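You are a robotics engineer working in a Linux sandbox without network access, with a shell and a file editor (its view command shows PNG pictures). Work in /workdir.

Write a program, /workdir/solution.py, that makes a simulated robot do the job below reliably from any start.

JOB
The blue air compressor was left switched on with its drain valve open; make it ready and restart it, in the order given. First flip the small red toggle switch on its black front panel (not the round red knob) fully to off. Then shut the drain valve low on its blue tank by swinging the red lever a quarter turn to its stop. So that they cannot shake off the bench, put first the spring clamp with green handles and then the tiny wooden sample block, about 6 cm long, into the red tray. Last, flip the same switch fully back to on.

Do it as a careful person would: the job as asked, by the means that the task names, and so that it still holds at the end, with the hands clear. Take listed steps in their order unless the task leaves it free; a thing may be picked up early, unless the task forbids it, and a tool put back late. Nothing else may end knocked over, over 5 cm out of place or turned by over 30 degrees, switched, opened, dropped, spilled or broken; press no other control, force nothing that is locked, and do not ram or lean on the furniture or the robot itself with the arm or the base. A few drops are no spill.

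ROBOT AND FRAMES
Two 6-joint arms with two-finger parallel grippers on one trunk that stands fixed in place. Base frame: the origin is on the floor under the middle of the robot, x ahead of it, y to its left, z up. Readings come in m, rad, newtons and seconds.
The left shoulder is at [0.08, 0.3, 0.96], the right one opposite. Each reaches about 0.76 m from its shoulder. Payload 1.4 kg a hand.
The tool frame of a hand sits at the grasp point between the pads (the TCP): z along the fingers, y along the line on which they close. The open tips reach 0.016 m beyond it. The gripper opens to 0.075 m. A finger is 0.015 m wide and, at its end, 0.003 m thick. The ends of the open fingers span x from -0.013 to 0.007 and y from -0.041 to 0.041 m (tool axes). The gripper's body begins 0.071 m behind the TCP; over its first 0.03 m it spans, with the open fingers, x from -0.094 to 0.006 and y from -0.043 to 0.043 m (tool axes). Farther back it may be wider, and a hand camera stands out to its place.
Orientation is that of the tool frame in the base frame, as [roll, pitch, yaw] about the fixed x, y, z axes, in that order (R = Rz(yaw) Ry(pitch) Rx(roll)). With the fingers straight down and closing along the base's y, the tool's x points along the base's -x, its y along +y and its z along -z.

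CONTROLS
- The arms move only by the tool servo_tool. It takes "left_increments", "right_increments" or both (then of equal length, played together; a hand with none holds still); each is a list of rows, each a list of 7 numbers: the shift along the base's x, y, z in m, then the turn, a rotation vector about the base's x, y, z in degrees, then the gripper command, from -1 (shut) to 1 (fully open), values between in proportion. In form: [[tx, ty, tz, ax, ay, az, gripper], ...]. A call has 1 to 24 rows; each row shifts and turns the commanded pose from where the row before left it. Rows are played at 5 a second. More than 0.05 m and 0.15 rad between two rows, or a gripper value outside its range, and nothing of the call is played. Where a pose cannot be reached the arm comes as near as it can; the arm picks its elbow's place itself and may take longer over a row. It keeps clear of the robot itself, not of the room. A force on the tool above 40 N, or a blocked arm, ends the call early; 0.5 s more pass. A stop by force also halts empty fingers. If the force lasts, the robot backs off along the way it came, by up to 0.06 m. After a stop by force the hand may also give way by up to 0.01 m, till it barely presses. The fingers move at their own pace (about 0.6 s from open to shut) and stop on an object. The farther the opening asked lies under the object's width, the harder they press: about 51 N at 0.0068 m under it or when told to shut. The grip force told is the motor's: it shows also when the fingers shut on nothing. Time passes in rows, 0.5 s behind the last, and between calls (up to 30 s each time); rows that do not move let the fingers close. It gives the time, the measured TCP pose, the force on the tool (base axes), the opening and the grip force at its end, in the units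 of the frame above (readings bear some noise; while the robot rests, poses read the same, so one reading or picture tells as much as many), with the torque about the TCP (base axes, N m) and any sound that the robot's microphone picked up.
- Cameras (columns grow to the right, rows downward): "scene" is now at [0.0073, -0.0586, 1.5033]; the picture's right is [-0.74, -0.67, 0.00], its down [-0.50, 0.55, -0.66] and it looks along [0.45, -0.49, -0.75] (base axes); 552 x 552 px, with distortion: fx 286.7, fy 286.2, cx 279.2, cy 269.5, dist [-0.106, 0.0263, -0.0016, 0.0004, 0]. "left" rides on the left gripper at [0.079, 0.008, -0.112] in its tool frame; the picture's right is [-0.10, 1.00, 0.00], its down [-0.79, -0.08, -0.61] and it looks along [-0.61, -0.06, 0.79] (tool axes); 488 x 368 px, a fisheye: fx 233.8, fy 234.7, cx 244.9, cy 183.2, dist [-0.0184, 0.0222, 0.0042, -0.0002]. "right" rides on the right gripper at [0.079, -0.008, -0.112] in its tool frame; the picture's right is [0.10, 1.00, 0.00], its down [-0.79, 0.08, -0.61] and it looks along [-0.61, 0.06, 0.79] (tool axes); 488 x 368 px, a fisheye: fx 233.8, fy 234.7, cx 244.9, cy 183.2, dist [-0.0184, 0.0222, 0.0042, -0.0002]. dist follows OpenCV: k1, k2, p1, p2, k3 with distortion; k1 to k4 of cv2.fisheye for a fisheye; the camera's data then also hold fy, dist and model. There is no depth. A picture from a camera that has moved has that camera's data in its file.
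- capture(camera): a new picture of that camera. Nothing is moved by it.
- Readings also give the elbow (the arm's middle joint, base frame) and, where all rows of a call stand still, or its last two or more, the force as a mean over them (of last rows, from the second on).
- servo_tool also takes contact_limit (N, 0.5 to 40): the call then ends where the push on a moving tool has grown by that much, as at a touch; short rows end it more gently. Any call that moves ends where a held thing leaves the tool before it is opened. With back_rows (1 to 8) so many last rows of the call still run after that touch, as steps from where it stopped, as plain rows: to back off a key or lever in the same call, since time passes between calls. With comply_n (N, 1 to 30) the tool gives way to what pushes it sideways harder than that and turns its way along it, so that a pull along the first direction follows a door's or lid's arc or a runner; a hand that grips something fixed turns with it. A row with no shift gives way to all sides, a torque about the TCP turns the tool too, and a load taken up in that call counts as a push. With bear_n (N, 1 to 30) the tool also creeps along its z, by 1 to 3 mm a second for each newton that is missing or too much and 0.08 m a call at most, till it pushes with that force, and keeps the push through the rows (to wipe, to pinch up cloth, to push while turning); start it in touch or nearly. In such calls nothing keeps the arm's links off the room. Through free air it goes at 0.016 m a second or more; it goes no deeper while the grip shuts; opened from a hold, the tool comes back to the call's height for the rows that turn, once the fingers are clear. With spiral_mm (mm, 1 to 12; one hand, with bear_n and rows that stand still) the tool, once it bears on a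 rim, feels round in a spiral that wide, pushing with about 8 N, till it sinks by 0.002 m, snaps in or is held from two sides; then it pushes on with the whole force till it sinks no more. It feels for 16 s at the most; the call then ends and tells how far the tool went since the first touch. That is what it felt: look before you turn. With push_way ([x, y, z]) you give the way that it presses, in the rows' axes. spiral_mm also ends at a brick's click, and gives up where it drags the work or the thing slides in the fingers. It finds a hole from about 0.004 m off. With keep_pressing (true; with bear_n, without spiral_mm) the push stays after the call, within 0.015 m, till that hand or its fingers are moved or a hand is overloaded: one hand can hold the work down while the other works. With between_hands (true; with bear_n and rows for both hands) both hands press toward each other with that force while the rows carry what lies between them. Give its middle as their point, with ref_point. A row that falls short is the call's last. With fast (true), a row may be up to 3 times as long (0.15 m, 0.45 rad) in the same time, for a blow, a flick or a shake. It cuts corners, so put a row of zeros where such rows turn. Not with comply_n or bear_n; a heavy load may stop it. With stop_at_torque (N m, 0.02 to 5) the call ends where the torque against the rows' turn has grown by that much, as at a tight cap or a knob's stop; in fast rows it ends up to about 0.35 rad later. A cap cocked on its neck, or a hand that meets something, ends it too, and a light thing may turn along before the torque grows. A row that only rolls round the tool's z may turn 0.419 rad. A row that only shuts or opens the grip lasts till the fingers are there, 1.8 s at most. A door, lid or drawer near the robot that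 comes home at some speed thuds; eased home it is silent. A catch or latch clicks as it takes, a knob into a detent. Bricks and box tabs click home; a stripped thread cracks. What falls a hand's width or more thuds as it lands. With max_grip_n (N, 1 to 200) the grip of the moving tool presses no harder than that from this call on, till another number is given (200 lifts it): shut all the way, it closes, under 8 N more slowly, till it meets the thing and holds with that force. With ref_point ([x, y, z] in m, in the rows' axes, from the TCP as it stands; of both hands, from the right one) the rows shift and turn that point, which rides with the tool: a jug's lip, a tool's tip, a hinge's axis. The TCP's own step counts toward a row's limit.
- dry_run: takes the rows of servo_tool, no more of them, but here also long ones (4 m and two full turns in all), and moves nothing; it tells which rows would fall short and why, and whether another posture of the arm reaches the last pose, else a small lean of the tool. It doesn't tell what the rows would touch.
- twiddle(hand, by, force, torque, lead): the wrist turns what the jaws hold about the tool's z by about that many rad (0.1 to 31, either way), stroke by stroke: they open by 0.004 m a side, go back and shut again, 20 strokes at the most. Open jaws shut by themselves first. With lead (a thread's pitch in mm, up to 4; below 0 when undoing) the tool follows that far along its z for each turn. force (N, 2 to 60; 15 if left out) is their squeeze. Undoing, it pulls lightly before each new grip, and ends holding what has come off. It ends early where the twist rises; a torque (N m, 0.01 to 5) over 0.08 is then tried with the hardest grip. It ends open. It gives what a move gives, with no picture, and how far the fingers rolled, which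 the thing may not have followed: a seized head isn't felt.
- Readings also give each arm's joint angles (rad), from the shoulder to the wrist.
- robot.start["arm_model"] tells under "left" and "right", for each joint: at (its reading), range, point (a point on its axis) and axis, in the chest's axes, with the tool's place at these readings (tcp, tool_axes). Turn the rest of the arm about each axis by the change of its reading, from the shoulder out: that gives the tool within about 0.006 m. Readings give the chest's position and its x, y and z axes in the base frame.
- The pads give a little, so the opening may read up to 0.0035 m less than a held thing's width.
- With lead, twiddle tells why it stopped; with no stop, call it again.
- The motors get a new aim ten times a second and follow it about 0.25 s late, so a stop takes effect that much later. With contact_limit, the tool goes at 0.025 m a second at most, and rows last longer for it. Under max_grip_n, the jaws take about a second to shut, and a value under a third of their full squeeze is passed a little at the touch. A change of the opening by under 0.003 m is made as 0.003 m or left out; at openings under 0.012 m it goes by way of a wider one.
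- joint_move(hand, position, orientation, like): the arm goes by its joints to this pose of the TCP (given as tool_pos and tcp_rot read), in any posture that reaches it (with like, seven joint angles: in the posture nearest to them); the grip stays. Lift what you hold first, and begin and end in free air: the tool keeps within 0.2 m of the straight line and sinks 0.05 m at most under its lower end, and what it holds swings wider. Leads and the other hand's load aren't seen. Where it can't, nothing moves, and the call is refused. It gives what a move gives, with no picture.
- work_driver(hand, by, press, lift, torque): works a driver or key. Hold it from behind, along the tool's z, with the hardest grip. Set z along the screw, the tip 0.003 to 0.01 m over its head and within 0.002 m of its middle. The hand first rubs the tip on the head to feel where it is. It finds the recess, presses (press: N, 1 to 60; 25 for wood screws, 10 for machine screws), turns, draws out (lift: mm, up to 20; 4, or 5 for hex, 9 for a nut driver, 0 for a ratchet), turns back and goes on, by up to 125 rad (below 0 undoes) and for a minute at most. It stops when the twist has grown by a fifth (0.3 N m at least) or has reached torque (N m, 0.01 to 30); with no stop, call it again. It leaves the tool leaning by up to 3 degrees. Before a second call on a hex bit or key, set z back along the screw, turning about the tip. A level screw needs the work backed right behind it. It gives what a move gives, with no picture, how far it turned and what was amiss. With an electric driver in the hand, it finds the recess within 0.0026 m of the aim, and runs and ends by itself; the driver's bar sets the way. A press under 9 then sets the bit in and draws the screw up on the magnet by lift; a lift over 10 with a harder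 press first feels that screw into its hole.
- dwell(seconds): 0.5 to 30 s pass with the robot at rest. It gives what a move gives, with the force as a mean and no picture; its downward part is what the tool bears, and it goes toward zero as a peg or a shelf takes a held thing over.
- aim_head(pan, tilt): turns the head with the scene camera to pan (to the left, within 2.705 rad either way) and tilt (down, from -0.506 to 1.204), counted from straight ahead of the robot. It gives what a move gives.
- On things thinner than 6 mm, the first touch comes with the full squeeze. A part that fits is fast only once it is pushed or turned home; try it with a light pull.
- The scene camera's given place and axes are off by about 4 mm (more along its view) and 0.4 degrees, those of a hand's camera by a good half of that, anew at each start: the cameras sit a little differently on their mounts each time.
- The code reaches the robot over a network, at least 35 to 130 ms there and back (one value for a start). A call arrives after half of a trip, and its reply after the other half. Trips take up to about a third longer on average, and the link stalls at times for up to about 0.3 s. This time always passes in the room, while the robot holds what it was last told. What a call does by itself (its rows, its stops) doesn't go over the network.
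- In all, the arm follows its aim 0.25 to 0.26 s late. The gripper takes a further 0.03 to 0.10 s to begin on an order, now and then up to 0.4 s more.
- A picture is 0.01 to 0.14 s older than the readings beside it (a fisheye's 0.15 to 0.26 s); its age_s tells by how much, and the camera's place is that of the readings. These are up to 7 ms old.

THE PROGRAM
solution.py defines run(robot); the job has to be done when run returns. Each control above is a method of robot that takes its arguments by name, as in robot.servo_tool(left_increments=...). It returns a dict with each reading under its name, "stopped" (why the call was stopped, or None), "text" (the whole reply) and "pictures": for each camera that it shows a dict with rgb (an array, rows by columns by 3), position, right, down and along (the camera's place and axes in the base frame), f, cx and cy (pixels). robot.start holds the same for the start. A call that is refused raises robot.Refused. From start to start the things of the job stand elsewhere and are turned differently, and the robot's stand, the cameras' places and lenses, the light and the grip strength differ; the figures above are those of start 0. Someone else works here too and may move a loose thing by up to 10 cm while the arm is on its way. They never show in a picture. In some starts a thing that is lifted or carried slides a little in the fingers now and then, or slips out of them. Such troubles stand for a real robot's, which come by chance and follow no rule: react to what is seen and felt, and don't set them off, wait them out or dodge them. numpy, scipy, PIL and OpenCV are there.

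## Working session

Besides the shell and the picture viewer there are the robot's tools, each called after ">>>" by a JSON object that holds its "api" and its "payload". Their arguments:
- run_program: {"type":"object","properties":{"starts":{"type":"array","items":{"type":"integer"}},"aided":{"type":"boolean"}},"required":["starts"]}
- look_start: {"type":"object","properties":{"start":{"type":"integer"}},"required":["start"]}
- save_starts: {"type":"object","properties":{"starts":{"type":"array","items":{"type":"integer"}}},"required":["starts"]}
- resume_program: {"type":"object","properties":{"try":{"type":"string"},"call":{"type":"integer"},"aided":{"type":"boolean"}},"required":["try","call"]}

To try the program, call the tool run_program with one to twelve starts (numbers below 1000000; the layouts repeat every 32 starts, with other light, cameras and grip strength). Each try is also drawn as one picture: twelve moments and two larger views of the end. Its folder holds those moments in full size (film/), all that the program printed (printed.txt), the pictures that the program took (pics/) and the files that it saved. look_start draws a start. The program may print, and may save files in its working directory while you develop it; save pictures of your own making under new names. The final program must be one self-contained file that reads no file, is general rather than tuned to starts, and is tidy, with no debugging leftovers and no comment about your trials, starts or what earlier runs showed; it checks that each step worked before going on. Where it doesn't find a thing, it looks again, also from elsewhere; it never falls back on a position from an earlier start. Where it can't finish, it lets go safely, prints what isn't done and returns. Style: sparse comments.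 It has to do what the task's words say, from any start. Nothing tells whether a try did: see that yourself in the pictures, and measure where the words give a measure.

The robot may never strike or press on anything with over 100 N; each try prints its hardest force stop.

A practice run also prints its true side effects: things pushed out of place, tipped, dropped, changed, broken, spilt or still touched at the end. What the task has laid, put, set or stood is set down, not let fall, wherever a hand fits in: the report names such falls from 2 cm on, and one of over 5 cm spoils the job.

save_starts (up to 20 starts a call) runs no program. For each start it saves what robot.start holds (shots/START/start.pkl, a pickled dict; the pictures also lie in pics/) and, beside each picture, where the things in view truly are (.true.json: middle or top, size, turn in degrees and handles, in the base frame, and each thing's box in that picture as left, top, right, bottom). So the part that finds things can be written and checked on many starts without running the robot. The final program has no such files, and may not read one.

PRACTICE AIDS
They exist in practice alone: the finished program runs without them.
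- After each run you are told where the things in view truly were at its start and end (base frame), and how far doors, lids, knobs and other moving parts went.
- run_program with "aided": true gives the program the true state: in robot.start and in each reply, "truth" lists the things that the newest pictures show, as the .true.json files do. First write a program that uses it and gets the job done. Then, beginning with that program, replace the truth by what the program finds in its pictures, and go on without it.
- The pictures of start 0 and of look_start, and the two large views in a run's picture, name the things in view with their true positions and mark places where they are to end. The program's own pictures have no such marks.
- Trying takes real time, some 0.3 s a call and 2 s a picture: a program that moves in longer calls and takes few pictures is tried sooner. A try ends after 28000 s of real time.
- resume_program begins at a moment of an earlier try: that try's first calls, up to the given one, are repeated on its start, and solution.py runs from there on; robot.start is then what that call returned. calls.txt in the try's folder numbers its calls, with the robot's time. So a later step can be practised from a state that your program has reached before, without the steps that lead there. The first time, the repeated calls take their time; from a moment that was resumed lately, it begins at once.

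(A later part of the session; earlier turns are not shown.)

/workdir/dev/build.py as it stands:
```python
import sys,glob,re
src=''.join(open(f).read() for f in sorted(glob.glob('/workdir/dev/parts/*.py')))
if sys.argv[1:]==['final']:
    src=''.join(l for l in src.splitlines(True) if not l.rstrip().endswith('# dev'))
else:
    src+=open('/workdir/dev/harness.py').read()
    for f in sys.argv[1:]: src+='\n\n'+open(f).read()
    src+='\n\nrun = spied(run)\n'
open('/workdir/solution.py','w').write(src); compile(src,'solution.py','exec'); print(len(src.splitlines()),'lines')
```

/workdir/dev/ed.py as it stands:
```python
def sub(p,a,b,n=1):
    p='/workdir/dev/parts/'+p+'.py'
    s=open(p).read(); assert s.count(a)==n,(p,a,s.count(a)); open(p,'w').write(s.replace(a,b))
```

```bash
cd /workdir && ls dev/parts && wc -l dev/parts/* && ls runs | tail -30
```

```text
00_head.py
10_kin.py
20_shapes.py
30_vision.py
40_room.py
50_arm.py
60_world.py
70_controls.py
80_carry.py
90_run.py
   16 dev/parts/00_head.py
   75 dev/parts/10_kin.py
  135 dev/parts/20_shapes.py
  317 dev/parts/30_vision.py
   80 dev/parts/40_room.py
  248 dev/parts/50_arm.py
  268 dev/parts/60_world.py
  157 dev/parts/70_controls.py
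  350 dev/parts/80_carry.py
   28 dev/parts/90_run.py
 1674 total
032_start152
032_start169
032_start173
032_start174
032_start175
032_start183
032_start187
032_start188
032_start191
033_start1010
033_start1011
033_start1012
033_start1013
033_start1014
033_start1015
033_start1016
033_start1017
033_start1018
033_start1019
033_start1020
033_start1021
034_start1017
034_start1019
035_start1017
036_start1017
037_start1017
038_start1017
039_start1017
040_start1019
041_start1019
```

```bash
cd /workdir && cat dev/e13.py && cat dev/t67.py && sed -n 1,80p dev/t24.py
```

```text
from ed import sub
sub('50_arm', """        spare = np.minimum(q - self.error - self.chain.low - [0, 0, 0.25, 0, 0, 0], self.chain.high - q + self.error)
""", """        # The straighter the elbow, the earlier the wrist may meet its stop.
        high = self.chain.high - 0.03 / np.maximum(q[..., 2:3], 0.2) * np.eye(6)[3]
        spare = np.minimum(q - self.error - self.chain.low - [0, 0, 0.25, 0, 0, 0], high - q + self.error)
""")
sub('50_arm', "self.drag += 0.5 * (lag - self.drag)", "self.drag += 0.5 * (np.clip(lag, -0.04, 0.04) - self.drag)")
sub('50_arm', """        self.aim, self.adrift = self.read.copy(), False
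        self.drag =""", """        self.aim, self.adrift = self.read.copy(), False
        self.stalls = []  # postures that it did not get to
        self.drag =""")
sub('50_arm', """        if not self.go(*knots[1:], within=within):
            raise Trouble(""", """        if not self.go(*knots[1:], within=within):
            if self.load and self.width < 0.003:
                raise Trouble('the %s hand lost what it held' % self.side)
            self.stalls.append(goal)
            raise Trouble(""")
sub('50_arm', """    def gaps(self, q, opening""", """    def shunned(self, q):
        \"\"\"How much like those that it did not get to these postures are, at whatever height.\"\"\"
        return sum(short(np.abs(np.delete(q - stall, 1, -1)).max(-1), 0.4) for stall in self.stalls)

    def gaps(self, q, opening""")
sub('80_carry', "cost[fine] += short(height, 0.04) + short(spare[fine], 0.25)", "cost[fine] += short(height, 0.04) + short(spare[fine], 0.25) + 2 * self.arm.shunned(q[fine])")
sub('50_arm', "0.1 * np.abs(q - self.q).max(1) + 10 * (spare < 0.05)", "0.1 * np.abs(q - self.q).max(1) + self.shunned(q) + 10 * (spare < 0.05)")
sub('70_controls', "np.inf) + short(spare[these], 0.2)\n", "np.inf) + short(spare[these], 0.2)\n            cost[these] += arm.shunned(back[these])\n")
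sub('20_shapes', """                 (Grip((0, 0, z), 0.0, width), Grip((0, 0, z), np.pi / 2, length),
""", """                 (Grip((0, 0, z), 0.0, width), Grip((0, 0, z), np.pi / 2, length, 0.0, (0.0,)),
""")
sub('20_shapes', "np.pi / 2, length, 1.5) for", "np.pi / 2, length, 1.5, (0.0,)) for")
sub('20_shapes', """def block(length, width, height):
""", """def block(length, width, height):
    \"\"\"Taken by its ends it needs level jaws, or one pad would hardly get under its top edge.\"\"\"
""")
sub('30_vision', "    return (bright & (r > 0.92 * np.maximum(g, b)) & (view.maps['red'][face] < most_red)).sum() > 0.7 * face.sum() + 4",
 "    warm = (r > 0.92 * np.maximum(g, b)) & ((b < 0.95 * r) | (r > 250))\n    return (bright & warm & (view.maps['red'][face] < most_red)).sum() > 0.7 * face.sum() + 4")
sub('60_world', """        self.refuted = []  #""", """        self.hunch = False  # the block's place rests on a poor sight of it
        self.refuted = []  #""")
sub('60_world', """            self.keep(thing, pose)
            snap""", """            self.keep(thing, pose, score)
            snap""")
sub('60_world', "        self.keep(thing, x[6:])\n", "        self.keep(thing, x[6:], 1.0)\n")
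sub('60_world', """    def keep(self, thing, pose):
""", """    def keep(self, thing, pose, score):
        if thing.name == 'block':
            self.hunch = score < 0.8
""")
sub('60_world', "if score < (0.8 if name == 'block' and np.hypot(*(x[6:8] - near[:2])) > 0.025 else 0.62):",
 "if score < (0.8 if name == 'block' and (self.hunch or np.hypot(*(x[6:8] - near[:2])) > 0.025) else 0.62):")
sub('80_carry', """    if not any(world.look_over(name, np.r_[place[:2], 0.0]) for place in places):
""", """    world.hunch = False
    if not any(world.look_over(name, pose) for pose in [np.r_[place[:2], 0.0] for place in places] + world.refuted):
""")
sub('80_carry', """        arm.go(arm.raised(arm.q, HOVER))
        return False
""", """        arm.go(arm.raised(arm.q, HOVER))
        raise Trouble('the fingers missed the %s' % name)
""")
sub('80_carry', """    trace('lifted', name, arm.width)  # dev
    return way.holding()
""", """    trace('lifted', name, arm.width)  # dev
    if not way.holding():
        raise Trouble('the %s slipped' % name)
    return True
""")
sub('80_carry', """        if name is None:
            return
""", """        if name is None:
            if names[-1] not in world.laid:
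                print('The %s fell into the tray and could not be taken up again' % names[-1])
            return
""")
sub('80_carry', "trace('gripped', name, arm.width,", "trace('gripped', name, 'tilt %.0f' % (np.arcsin(hold.R[2, 1]) / DEG), arm.width,")
# true block: does the not-grey test cost anything? (hand looks and head pictures)
from t24 import *
from t13 import replay
import glob
lib.VERB=0
new=lib.woody
def old(view, corners, brightness, most_red):
    mask = np.zeros_like(view.hidden)
    view.cover(mask, (3 * corners + corners.mean(0)) / 4, 0)
    face = (mask > 0) & (view.hidden == 0)
    r, g, b = view.rgb[face].T.astype(float)
    bright = r + g + b > brightness * np.percentile(view.rgb[::4, ::4].sum(2)[view.hidden[::4, ::4] == 0], 75)
    return (bright & (r > 0.92 * np.maximum(g, b)) & (view.maps['red'][face] < most_red)).sum() > 0.7 * face.sum() + 4
th=FORMS['block'][0]
if sys.argv[1]=='head':
    n=0
    for tag,w,v,T in dataset():
        if 'block' not in T: continue
        pose=fitted(v,th.shape[:1],T['block']); r=[]
        for lib.woody in (old,new): r.append(rating(v,th,pose))
        n+=r[0]>0.6
        if r[0]>0.5 and r[1]<r[0]: print(tag,np.round(r,2))
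    print('head n',n)
else:
    n=0
    for f in sorted(glob.glob('/workdir/runs/0[23][0-9]_*/look_*.pkl')):
        if int(f.split('runs/')[1][:3])<23: continue
        s=pickle.load(open(f,'rb'))
        if s['name']!='block' or 'block' not in s['true'] or np.hypot(*(s['near']-s['true']['block'])[:2])>0.02: continue
        w,a,s=replay(f); views=a.look(); guess=np.r_[a.error,s['near']]
        x=refine(lambda x:(views(x[:6]),at_pose(w.edges(th,s['near']),x[6:])),guess,guess,np.r_[a.DOUBT,.006,.006,.06],(15,10,7,5,3,2)); r=[]
        for lib.woody in (old,new): r.append(rating(views(x[:6]),th,x[6:],w.floor(x[6:])))
        n+=r[0]>0.6
        if r[0]>0.45 and r[1]<r[0]: print(f[14:],np.round(r,2))
    print('hand n',n)
from lib import *
import lib
lib.VERB=0
def dataset():
    for i in range(72):
        class R: start=start(i)
        w=World(R); v=w.eye
        for a in w.arms: v=a.hidden_in(v)
        yield str(i),w,v,true_poses(truth(i))
    for d in sorted(glob.glob('/workdir/runs/01[2-9]_*')+glob.glob('/workdir/runs/0[2-9]*')):
        log=pickle.load(open(d+'/log.pkl','rb')); caps=[n for n,(name,kw,r) in enumerate(log) if name=='capture' and kw['camera']=='scene']
        pics=sorted(glob.glob(d+'/pics/*_scene.png'))[1:]
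        for n,f in list(zip(caps,pics))[1:2]:
            class R: start=start(int(d.split('start')[1])%32)
            w=World(R); v=View(loadpic(f[:-4]))
            for a in w.arms: a.note(log[n-1][2]); v=a.hidden_in(v)
            T=true_poses(truth(int(d.split('start')[1])%32)); T.update(true_poses(log[n][2].get('truth') or []))
            yield d[14:],w,v,T
if __name__=='__main__':
  name=sys.argv[1]; th={'timber':TIMBER,'tray':TRAY}.get(name) or FORMS[name][0]
  for P in eval(sys.argv[2]):
    for k,x in P.items(): lib.P[k]=x
    out=[]; ids=[]
    for tag,w,v,T in dataset():
        if not {name,'compressor','tray'}<=set(T): continue
        w.poses={k:T[k] for k in T if k!=name and k!='block'}; w.forms={k:x for k,x in dict(tray=TRAY,timber=TIMBER,clamp=CLAMP).items() if k in T}
        for k,x in w.forms.items():
            if k in w.poses and k!='timber': w.poses[k]=fitted(v,x.shape,T[k])
        w.centre=placed(np.array([-0.26,-0.03,0]),w.poses['compressor'])[:2]
        if match(v,at_pose(th.shape,T[name]))[1][:1 if name=='block' else 3].min()<0.8: continue
        part=v.without(w.others(name),1); tr,fa=0,0
        for pose in candidates(part,th,w.centre,0.36,0.12):
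            pose=fitted(part,th.shape,pose); s=rating(part,th,pose); s-=max(np.hypot(*(pose[:2]-w.centre))-0.2,0)
            if np.hypot(*(pose-T[name])[:2])<0.025 and abs(wrap(pose[2]-T[name][2],th.period))<0.3: tr=max(tr,s)
            elif np.hypot(*(pose-T[name])[:2])>0.03: fa=max(fa,s)
        out.append((tr,fa)); ids.append(tag)
    o=np.array(out); print(name,P,'n',len(o),'true mean %.2f'%o[:,0].mean(),'low',[(ids[k],round(float(o[k,0]),2)) for k in np.argsort(o[:,0])[:5]],'false high',np.round(np.sort(o[:,1])[::-1][:6],2),'wrong',[i for i,x in zip(ids,o) if x[0]<=x[1]],flush=True)
```

```bash
cd /workdir/dev && sed -i "s|        log=pickle.load(open(d+'/log.pkl','rb')); caps=|        if not os.path.exists(d+'/log.pkl'): continue\n        log=pickle.load(open(d+'/log.pkl','rb')); caps=|" t24.py && sed -i '1a import os' t24.py && (timeout 550 python t67.py head 2>&1 | tail -20)
```

```text
head n 170
```

```bash
cd /workdir && python dev/build.py final && wc solution.py && sed -n 1,330p solution.py
```

```text
1648 lines
 1648 10635 84972 solution.py
"""Switch the compressor off, shut its drain valve, clear clamp and block into the tray, switch it on."""
import copy
import itertools
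from typing import NamedTuple

import cv2
import numpy as np
from scipy.optimize import least_squares
from scipy.spatial import ConvexHull
from scipy.spatial.transform import Rotation

UP = np.array([0.0, 0.0, 1.0])
DEG = np.pi / 180
BENCH = 0.88


def rot(axis, angle):
    """Rotation matrices about a base axis (0, 1, 2) for an array of angles."""
    angle = np.asarray(angle, float)
    c, s = np.cos(angle), np.sin(angle)
    i, j = (axis + 1) % 3, (axis + 2) % 3
    R = np.zeros(angle.shape + (3, 3))
    R[..., axis, axis] = 1
    R[..., i, i], R[..., i, j], R[..., j, i], R[..., j, j] = c, -s, s, c
    return R


def apply(R, v):
    return np.einsum('...ij,...j->...i', R, v)


def wrap(a, period=2 * np.pi):
    return (a + period / 2) % period - period / 2


LEVEL = rot(1, np.pi / 2)


def tool_rot(yaw, pitch, roll=0.0):
    """Fingers along `yaw`, `pitch` below the horizon; at roll 0 the camera is under them."""
    return rot(2, yaw) @ rot(1, pitch) @ LEVEL @ rot(2, roll)


class Chain:
    """Closed-form kinematics. Angles: pan, shoulder, elbow, wrist pitch, wrist yaw, roll."""

    def __init__(self, model, chest):
        moving = [i for i, (lo, hi) in enumerate(model['range']) if hi > lo]
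        point = np.array(model['point'])[moving] + chest
        axis = np.array(model['axis'])[moving]
        tcp, R = np.array(model['tcp']) + chest, np.array(model['tool_axes']).T
        wrist = point[5] + axis[5] * ((point[4] - point[5]) @ axis[5])
        self.base = np.r_[point[0, :2], point[1, 2]]
        self.links = np.linalg.norm(np.diff([self.base, *point[1:4], wrist], axis=0), axis=1)
        self.offset = R.T @ (tcp - wrist)
        q = self.ik(tcp, R)[0]
        side = rot(2, q[0])[:, 1]
        own = [UP, side, side, side, (rot(2, q[0]) @ rot(1, q[1:4].sum()))[:, 0], R[:, 2]]
        sign = np.sign((axis * own).sum(1))
        span = np.array(model['range'])[moving] - np.array(model['at'])[moving][:, None]
        self.low, self.high = np.sort(q[:, None] + sign[:, None] * span, axis=1).T
        self.low[2] = 0.0

    def ik(self, p, R):
        """Joint angles, and how far the pose lies beyond the stretched arm."""
        a1, a2, a3, a4 = self.links
        w = p - apply(R, self.offset) - self.base
        pan = np.arctan2(w[..., 1], w[..., 0])
        M = rot(2, -pan) @ R
        lean = np.arctan2(M[..., 0, 2], M[..., 2, 2]) % (2 * np.pi)
        yaw = -np.arcsin(np.clip(M[..., 1, 2], -1, 1))
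        roll = np.arctan2(M[..., 1, 0], M[..., 1, 1])
        r = np.hypot(w[..., 0], w[..., 1]) - a1 - a4 * np.sin(lean)
        h = w[..., 2] - a4 * np.cos(lean)
        d = np.hypot(r, h)
        elbow = np.arccos(np.clip((d * d - a2 * a2 - a3 * a3) / (2 * a2 * a3), -1, 1))
        shoulder = np.arctan2(r, h) - np.arctan2(a3 * np.sin(elbow), a2 + a3 * np.cos(elbow))
        return np.stack([pan, shoulder, elbow, lean - shoulder - elbow, yaw, roll], -1), d - a2 - a3

    def joints(self, q):
        """Places of shoulder, elbow and the two wrist joints."""
        lean = np.cumsum(q[..., 1:4], -1)
        r = self.links[0] + np.cumsum(self.links[1:] * np.sin(lean), -1)
        h = np.cumsum(self.links[1:] * np.cos(lean), -1)
        r = np.concatenate([np.full_like(r[..., :1], self.links[0]), r], -1)
        h = np.concatenate([np.zeros_like(h[..., :1]), h], -1)
        return self.base + np.stack([r * np.cos(q[..., :1]), r * np.sin(q[..., :1]), h], -1)

    def fk(self, q):
        R = rot(2, q[..., 0]) @ rot(1, q[..., 1:4].sum(-1)) @ rot(0, q[..., 4]) @ rot(2, q[..., 5])
        return self.joints(q)[..., 3, :] + apply(R, self.offset), R


# Shapes: lists of (colour channel, corners of a convex part), nearest part first. Heights count from the bench top.

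def box(x, y, z):
    return np.array(list(itertools.product(x, y, z)), float)


def prism(outline, heights):
    return np.array([(x, y, z) for x, y in outline for z in heights], float)


def ring(x, y, z, radius, n=20):
    t = np.arange(n) * 2 * np.pi / n
    return np.stack([np.full(n, x), y + radius * np.cos(t), z + radius * np.sin(t)], -1)


def rounded(hx, hy, radius):
    return [(sx * (hx - radius + radius * np.cos(t)), sy * (hy - radius + radius * np.sin(t)))
            for sx in (-1, 1) for sy in (-1, 1) for t in np.linspace(0, np.pi / 2, 4)]


def placed(points, pose):
    return points @ rot(2, pose[2]).T + [pose[0], pose[1], BENCH]


def shifted(p, R, old, new):
    """A hand pose that keeps its place to a thing which goes from one pose to another."""
    turn = rot(2, new[2] - old[2])
    return apply(turn, p - [*old[:2], 0]) + [*new[:2], 0], turn @ R


# The compressor's frame lies under the middle of its panel, x into it. The switch's angle counts upward,
# the lever's from shut (pointing right) to open (upright).
SWITCH_PIVOT = np.array([0.0, -0.09, 0.178])
VALVE_PIVOT = np.array([-0.0077, -0.06, 0.052])
SWITCH_THROW = 24 * DEG
PADDLE = box((-0.0258, -0.0015), (-0.0066, 0.0066), (-0.0028, 0.0028))
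LEVER = box((-0.0034, 0.0034), (-0.044, 0.0055), (-0.0066, 0.0066))
KNOB = np.vstack([ring(0, 0, 0.178, 0.0173), ring(-0.0095, 0, 0.178, 0.0173),
                  box((-0.02,), (0,), (-0.017, 0.017)) @ rot(0, 45 * DEG).T + [0, 0, 0.178]])
GAUGES = [ring(-0.0104, y, 0.2404, 0.02) for y in (-0.06, 0.06)]
HOUSING = np.array([(x, y, z + 0.2153) for x, less in ((0.0048, 0.0045), (0.0093, 0), (0.146, 0))
                    for y, z in rounded(0.1276 - less, 0.0631 - less, 0.012 - less)])
TANK_X, TANK_Z, TANK_R, TANK_HALF, TANK_CAP = 0.08, 0.094, 0.065, 0.118, 0.053
TANK = np.array([(TANK_X + TANK_R * np.cos(b) * np.cos(a), side * (TANK_HALF + TANK_CAP * np.sin(b)),
                  TANK_Z + TANK_R * np.cos(b) * np.sin(a))
                 for side in (-1, 1) for b in np.linspace(0, 1.45, 7) for a in np.arange(32) * np.pi / 16])


def compressor_shape(switch, lever):
    return [('red', PADDLE @ rot(1, switch).T + SWITCH_PIVOT), ('red', LEVER @ rot(0, -lever).T + VALVE_PIVOT),
            ('red', KNOB), ('bright', GAUGES[0]), ('bright', GAUGES[1]), ('black', HOUSING), ('blue', TANK)]


class Grip(NamedTuple):
    middle: tuple
    heading: float
    width: float
    dislike: float = 0.0
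    tilts: tuple = (0.0, -11 * DEG, 11 * DEG)


class Thing(NamedTuple):
    name: str
    shape: list
    known_by: int  # how many of its parts have edges that can be relied on
    period: float  # the turn after which it looks the same
    pixel: float  # how finely it is searched for
    grips: tuple = ()
    tip: tuple = ()  # slope, roll and rise of a thing that leans on another
    upright: tuple = ()  # that thing as it would lie on its own

    def level(self):
        return self.upright or self

    def tipped(self, tip):
        if not len(tip):
            return self
        shape = [(channel, corners @ tipping(tip).T + tip[2] * UP) for channel, corners in self.level().shape]
        return self._replace(shape=shape, tip=tuple(tip), upright=self.level())

    def corners(self):
        return np.vstack([corners for _, corners in self.shape])


def tipping(tip):
    return rot(1, tip[0]) @ rot(0, tip[1])


TRAY_HALF, TRAY_FLOOR_HALF, TRAY_TOP, TRAY_FLOOR = (0.1244, 0.0893), (0.1188, 0.084), 0.0605, 0.004
TRAY = Thing('tray', [('rosy', np.vstack([prism(rounded(*TRAY_HALF, 0.016), (TRAY_TOP - 0.004, TRAY_TOP)),
                                          prism(rounded(*TRAY_FLOOR_HALF, 0.012), (0.0015,))]))], 1, np.pi, 0.006)
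TIMBER = Thing('timber', [('brown', box((-0.08, 0.08), (-0.019, 0.019), (0, 0.089)))], 1, np.pi, 0.005)

# The clamp's frame lies at its pivot, x toward the jaws. It is taken by the head or by one handle, so that it stays shut.
HEAD = prism([(x, s * y) for x, y in ((-0.001, 0.019), (0.037, 0.022), (0.062, 0.008)) for s in (-1, 1)], (0.001, 0.019))
HANDLE = prism([(0, 0.010), (0, 0.020), (-0.086, 0.035), (-0.085, 0.043)], (0.002, 0.018))
CLAMP = Thing('clamp', [('dark', HEAD), ('green', HANDLE), ('green', HANDLE * [1, -1, 1])], 3, 2 * np.pi, 0.004,
              (Grip((0.013, 0, 0.01), 0.0, 0.041),
               *(Grip((-0.047, s * 0.028, 0.01), -s * 15.5 * DEG, 0.009, 1.5, (0.0,)) for s in (-1, 1))))
CLAMP_ON_EDGE = CLAMP._replace(
    shape=[(channel, corners - [0.002, -0.01, 0]) for channel, corners in CLAMP.tipped((9.8 * DEG, np.pi / 2, 0.028)).shape],
    grips=(Grip((0.016, 0, 0.026), 0.0, 0.019), Grip((-0.035, 0, 0.055), 0.0, 0.016)))


def block(length, width, height):
    """Taken by its ends it needs level jaws, or one pad would hardly get under its top edge."""
    top = box((-length / 2, length / 2), (-width / 2, width / 2), (height,))
    z = max(height - 0.023, 0.01)
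    return Thing('block', [('pale', top), ('shade', np.vstack([top, top * [1, 1, 0]]))], 1, np.pi, 0.003,
                 (Grip((0, 0, z), 0.0, width), Grip((0, 0, z), np.pi / 2, length, 0.0, (0.0,)),
                  *(Grip((s * length / 4, 0, z), 0.0, width, 1.0) for s in (-1, 1)),
                  *(Grip((0, s * width / 4, z), np.pi / 2, length, 1.5, (0.0,)) for s in (-1, 1))))


def leaning(slope, roll):
    return CLAMP.tipped((slope * DEG, roll * DEG, -CLAMP.tipped((slope * DEG, roll * DEG, 0)).corners()[:, 2].min()))


# After a fall the clamp may stand on its edge, lean on the tray or lie on its rim, and the block may lie on any face.
FORMS = {'clamp': [CLAMP, CLAMP_ON_EDGE, leaning(25, 0), leaning(-25, 0), leaning(0, 40), leaning(0, -40),
                   CLAMP.tipped((0, 0, TRAY_TOP))],
         'block': [block(0.059, 0.0295, 0.0175), block(0.059, 0.0175, 0.0295), block(0.0295, 0.0175, 0.059)]}

TIP = np.array([0.0, 0.0, 0.016])


def hand_parts(opening):
    """Convex parts of a hand in its tool frame: two fingers, body, motor, camera, camera bracket."""
    stations = ((0.016, -0.010, 0.003), (-0.005, -0.022, 0.006), (-0.055, -0.08, 0.022), (-0.085, -0.08, 0.022))
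    finger = np.vstack([box((back, 0.007), (opening / 2, opening / 2 + thick), (z,)) for z, back, thick in stations])
    return [finger, finger * [1, -1, 1], box((-0.094, 0.006), (-0.045, 0.045), (-0.1, -0.071)),
            box((-0.072, -0.016), (-0.028, 0.028), (-0.18, -0.1)), box((0.074, 0.102), (-0.018, 0.018), (-0.138, -0.11)),
            box((-0.016, 0.074), (-0.008, 0.008), (-0.13, -0.12))]


# Vision: shapes are laid over a picture and moved until their outlines sit on colour edges.

class View:
    """A picture with its camera. `hidden` marks the pixels that cannot show the bench."""

    def __init__(self, picture):
        self.rgb = picture['rgb']
        self.p = np.array(picture['position'], float)
        self.R = Rotation.from_matrix(np.array([picture[k] for k in ('right', 'down', 'along')]).T).as_matrix()
        self.f, self.c = np.array([picture['f'], picture['fy']]), np.array([picture['cx'], picture['cy']])
        self.k, self.fisheye = np.array(picture['dist'], float), picture['model'] == 'fisheye'
        self.hidden = np.zeros(self.rgb.shape[:2], np.uint8)
        self.maps = colour_maps(self.rgb)
        if self.fisheye:
            v, u = np.indices(self.hidden.shape)
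            radius = np.hypot(u - self.c[0], v - self.c[1]).astype(int)
            lit = np.bincount(radius.ravel(), self.rgb.max(2).ravel()) / np.maximum(np.bincount(radius.ravel()), 1)
            self.hidden[radius > np.nonzero(lit > 25)[0].max(initial=0) - 10] = 1

    def project(self, points):
        Q, k = (points - self.p) @ self.R, self.k
        if self.fisheye:
            r = np.hypot(Q[..., 0], Q[..., 1]) + 1e-12
            t = np.minimum(np.arctan2(r, Q[..., 2]), 1.7)
            return Q[..., :2] * (t * np.polyval([*k[::-1], 1], t * t) / r)[..., None] * self.f + self.c
        x, y = np.moveaxis(Q[..., :2] / np.maximum(Q[..., 2:], 1e-3), -1, 0)
        r2 = np.minimum(x * x + y * y, 4.0)
        g = 1 + r2 * (k[0] + r2 * (k[1] + r2 * k[4]))
        return np.stack([x * g + 2 * k[2] * x * y + k[3] * (r2 + 2 * x * x),
                         y * g + k[2] * (r2 + 2 * y * y) + 2 * k[3] * x * y], -1) * self.f + self.c

    def moved(self, p, R):
        view = copy.copy(self)
        view.p, view.R = p, R
        return view

    def cover(self, mask, points, margin):
        uv = np.clip(self.project(points), -3000, 3000).astype(np.int32)
        hull = cv2.convexHull(uv)
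        cv2.fillConvexPoly(mask, hull, 1)
        cv2.polylines(mask, [hull], True, 1, 2 * margin + 1)

    def without(self, parts, margin):
        """The same view with these convex parts hidden."""
        view = copy.copy(self)
        view.hidden = self.hidden.copy()
        for corners in parts:
            view.cover(view.hidden, corners, margin)
        return view

    def onto_level(self, points, z):
        ray = points - self.p
        return (self.p + ray * ((z - self.p[2]) / np.minimum(ray[..., 2], -1e-6))[..., None])[..., :2]


def colour_maps(rgb):
    """Channels scaled so that a step of 1 is a clear edge of the thing they are named for."""
    r, g, b = np.moveaxis(cv2.GaussianBlur(rgb.astype(np.float32), (0, 0), 0.7), -1, 0)
    total = r + g + b + 30
    light = np.log(total)
    return {'red': np.clip(np.minimum(r - 2 * g + b, r - b) / total, 0, None) / 0.11,
            'rosy': np.clip((r - g) / (np.ptp([r, g, b], axis=0) + 40), 0, None) / 0.22,
            'green': np.clip(np.minimum(g - r, g - b) / total + 0.06, 0, None) / 0.06,
            'blue': np.clip(np.minimum(b - r, 2 * (g - r)) / total + 0.04, 0, None) / 0.12,
            'bright': light / 0.5, 'shade': -light / 0.2, 'dark': -np.log(r + 15) / 0.25,
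            'pale': np.log((b + 10) / (r + 10) ** 0.7) / 0.1, 'glare': (b > 240).astype(np.float32),
            'brown': np.log((r + 10) / (g + 10)) / 0.05, 'black': -np.log(np.maximum(r, b) + 15) / 0.3}


def sample(image, uv, outside=0.0):
    flat = uv.reshape(-1, uv.shape[-2], 2).astype(np.float32)
    return cv2.remap(image, flat[..., 0], flat[..., 1], cv2.INTER_LINEAR, borderValue=outside).reshape(uv.shape[:-1])


def inside(polygon, points):
    edge = np.roll(polygon, -1, 0) - polygon
    rel = points[:, None] - polygon
    return (edge[:, 0] * rel[..., 1] - edge[:, 1] * rel[..., 0] > 0).all(1)


def facing(rays, down):
    """Axes (right, down, along) of a pinhole camera that looks into the middle of these rays."""
    along = (rays / np.linalg.norm(rays, axis=1, keepdims=True)).sum(0)
    right = np.cross(down, along)
    axes = np.stack([right, np.cross(along, right), along], -1)
    return axes / np.linalg.norm(axes, axis=0)


def flattened(rays, axes):
    rays = rays @ axes
    return rays[:, :2] / np.maximum(rays[:, 2:], 1e-3)


class Outline:
    """Points along the silhouettes of a shape's parts, each a mix of two corners."""

    def __init__(self, view, shape, step):
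        corners = np.vstack([c for _, c in shape])
        rays, uv = corners - view.p, view.project(corners)
        pieces, fronts, first = [], [], 0
        for part, (channel, own) in enumerate(shape):
            axes = facing(own - view.p, view.R[:, 1])
```

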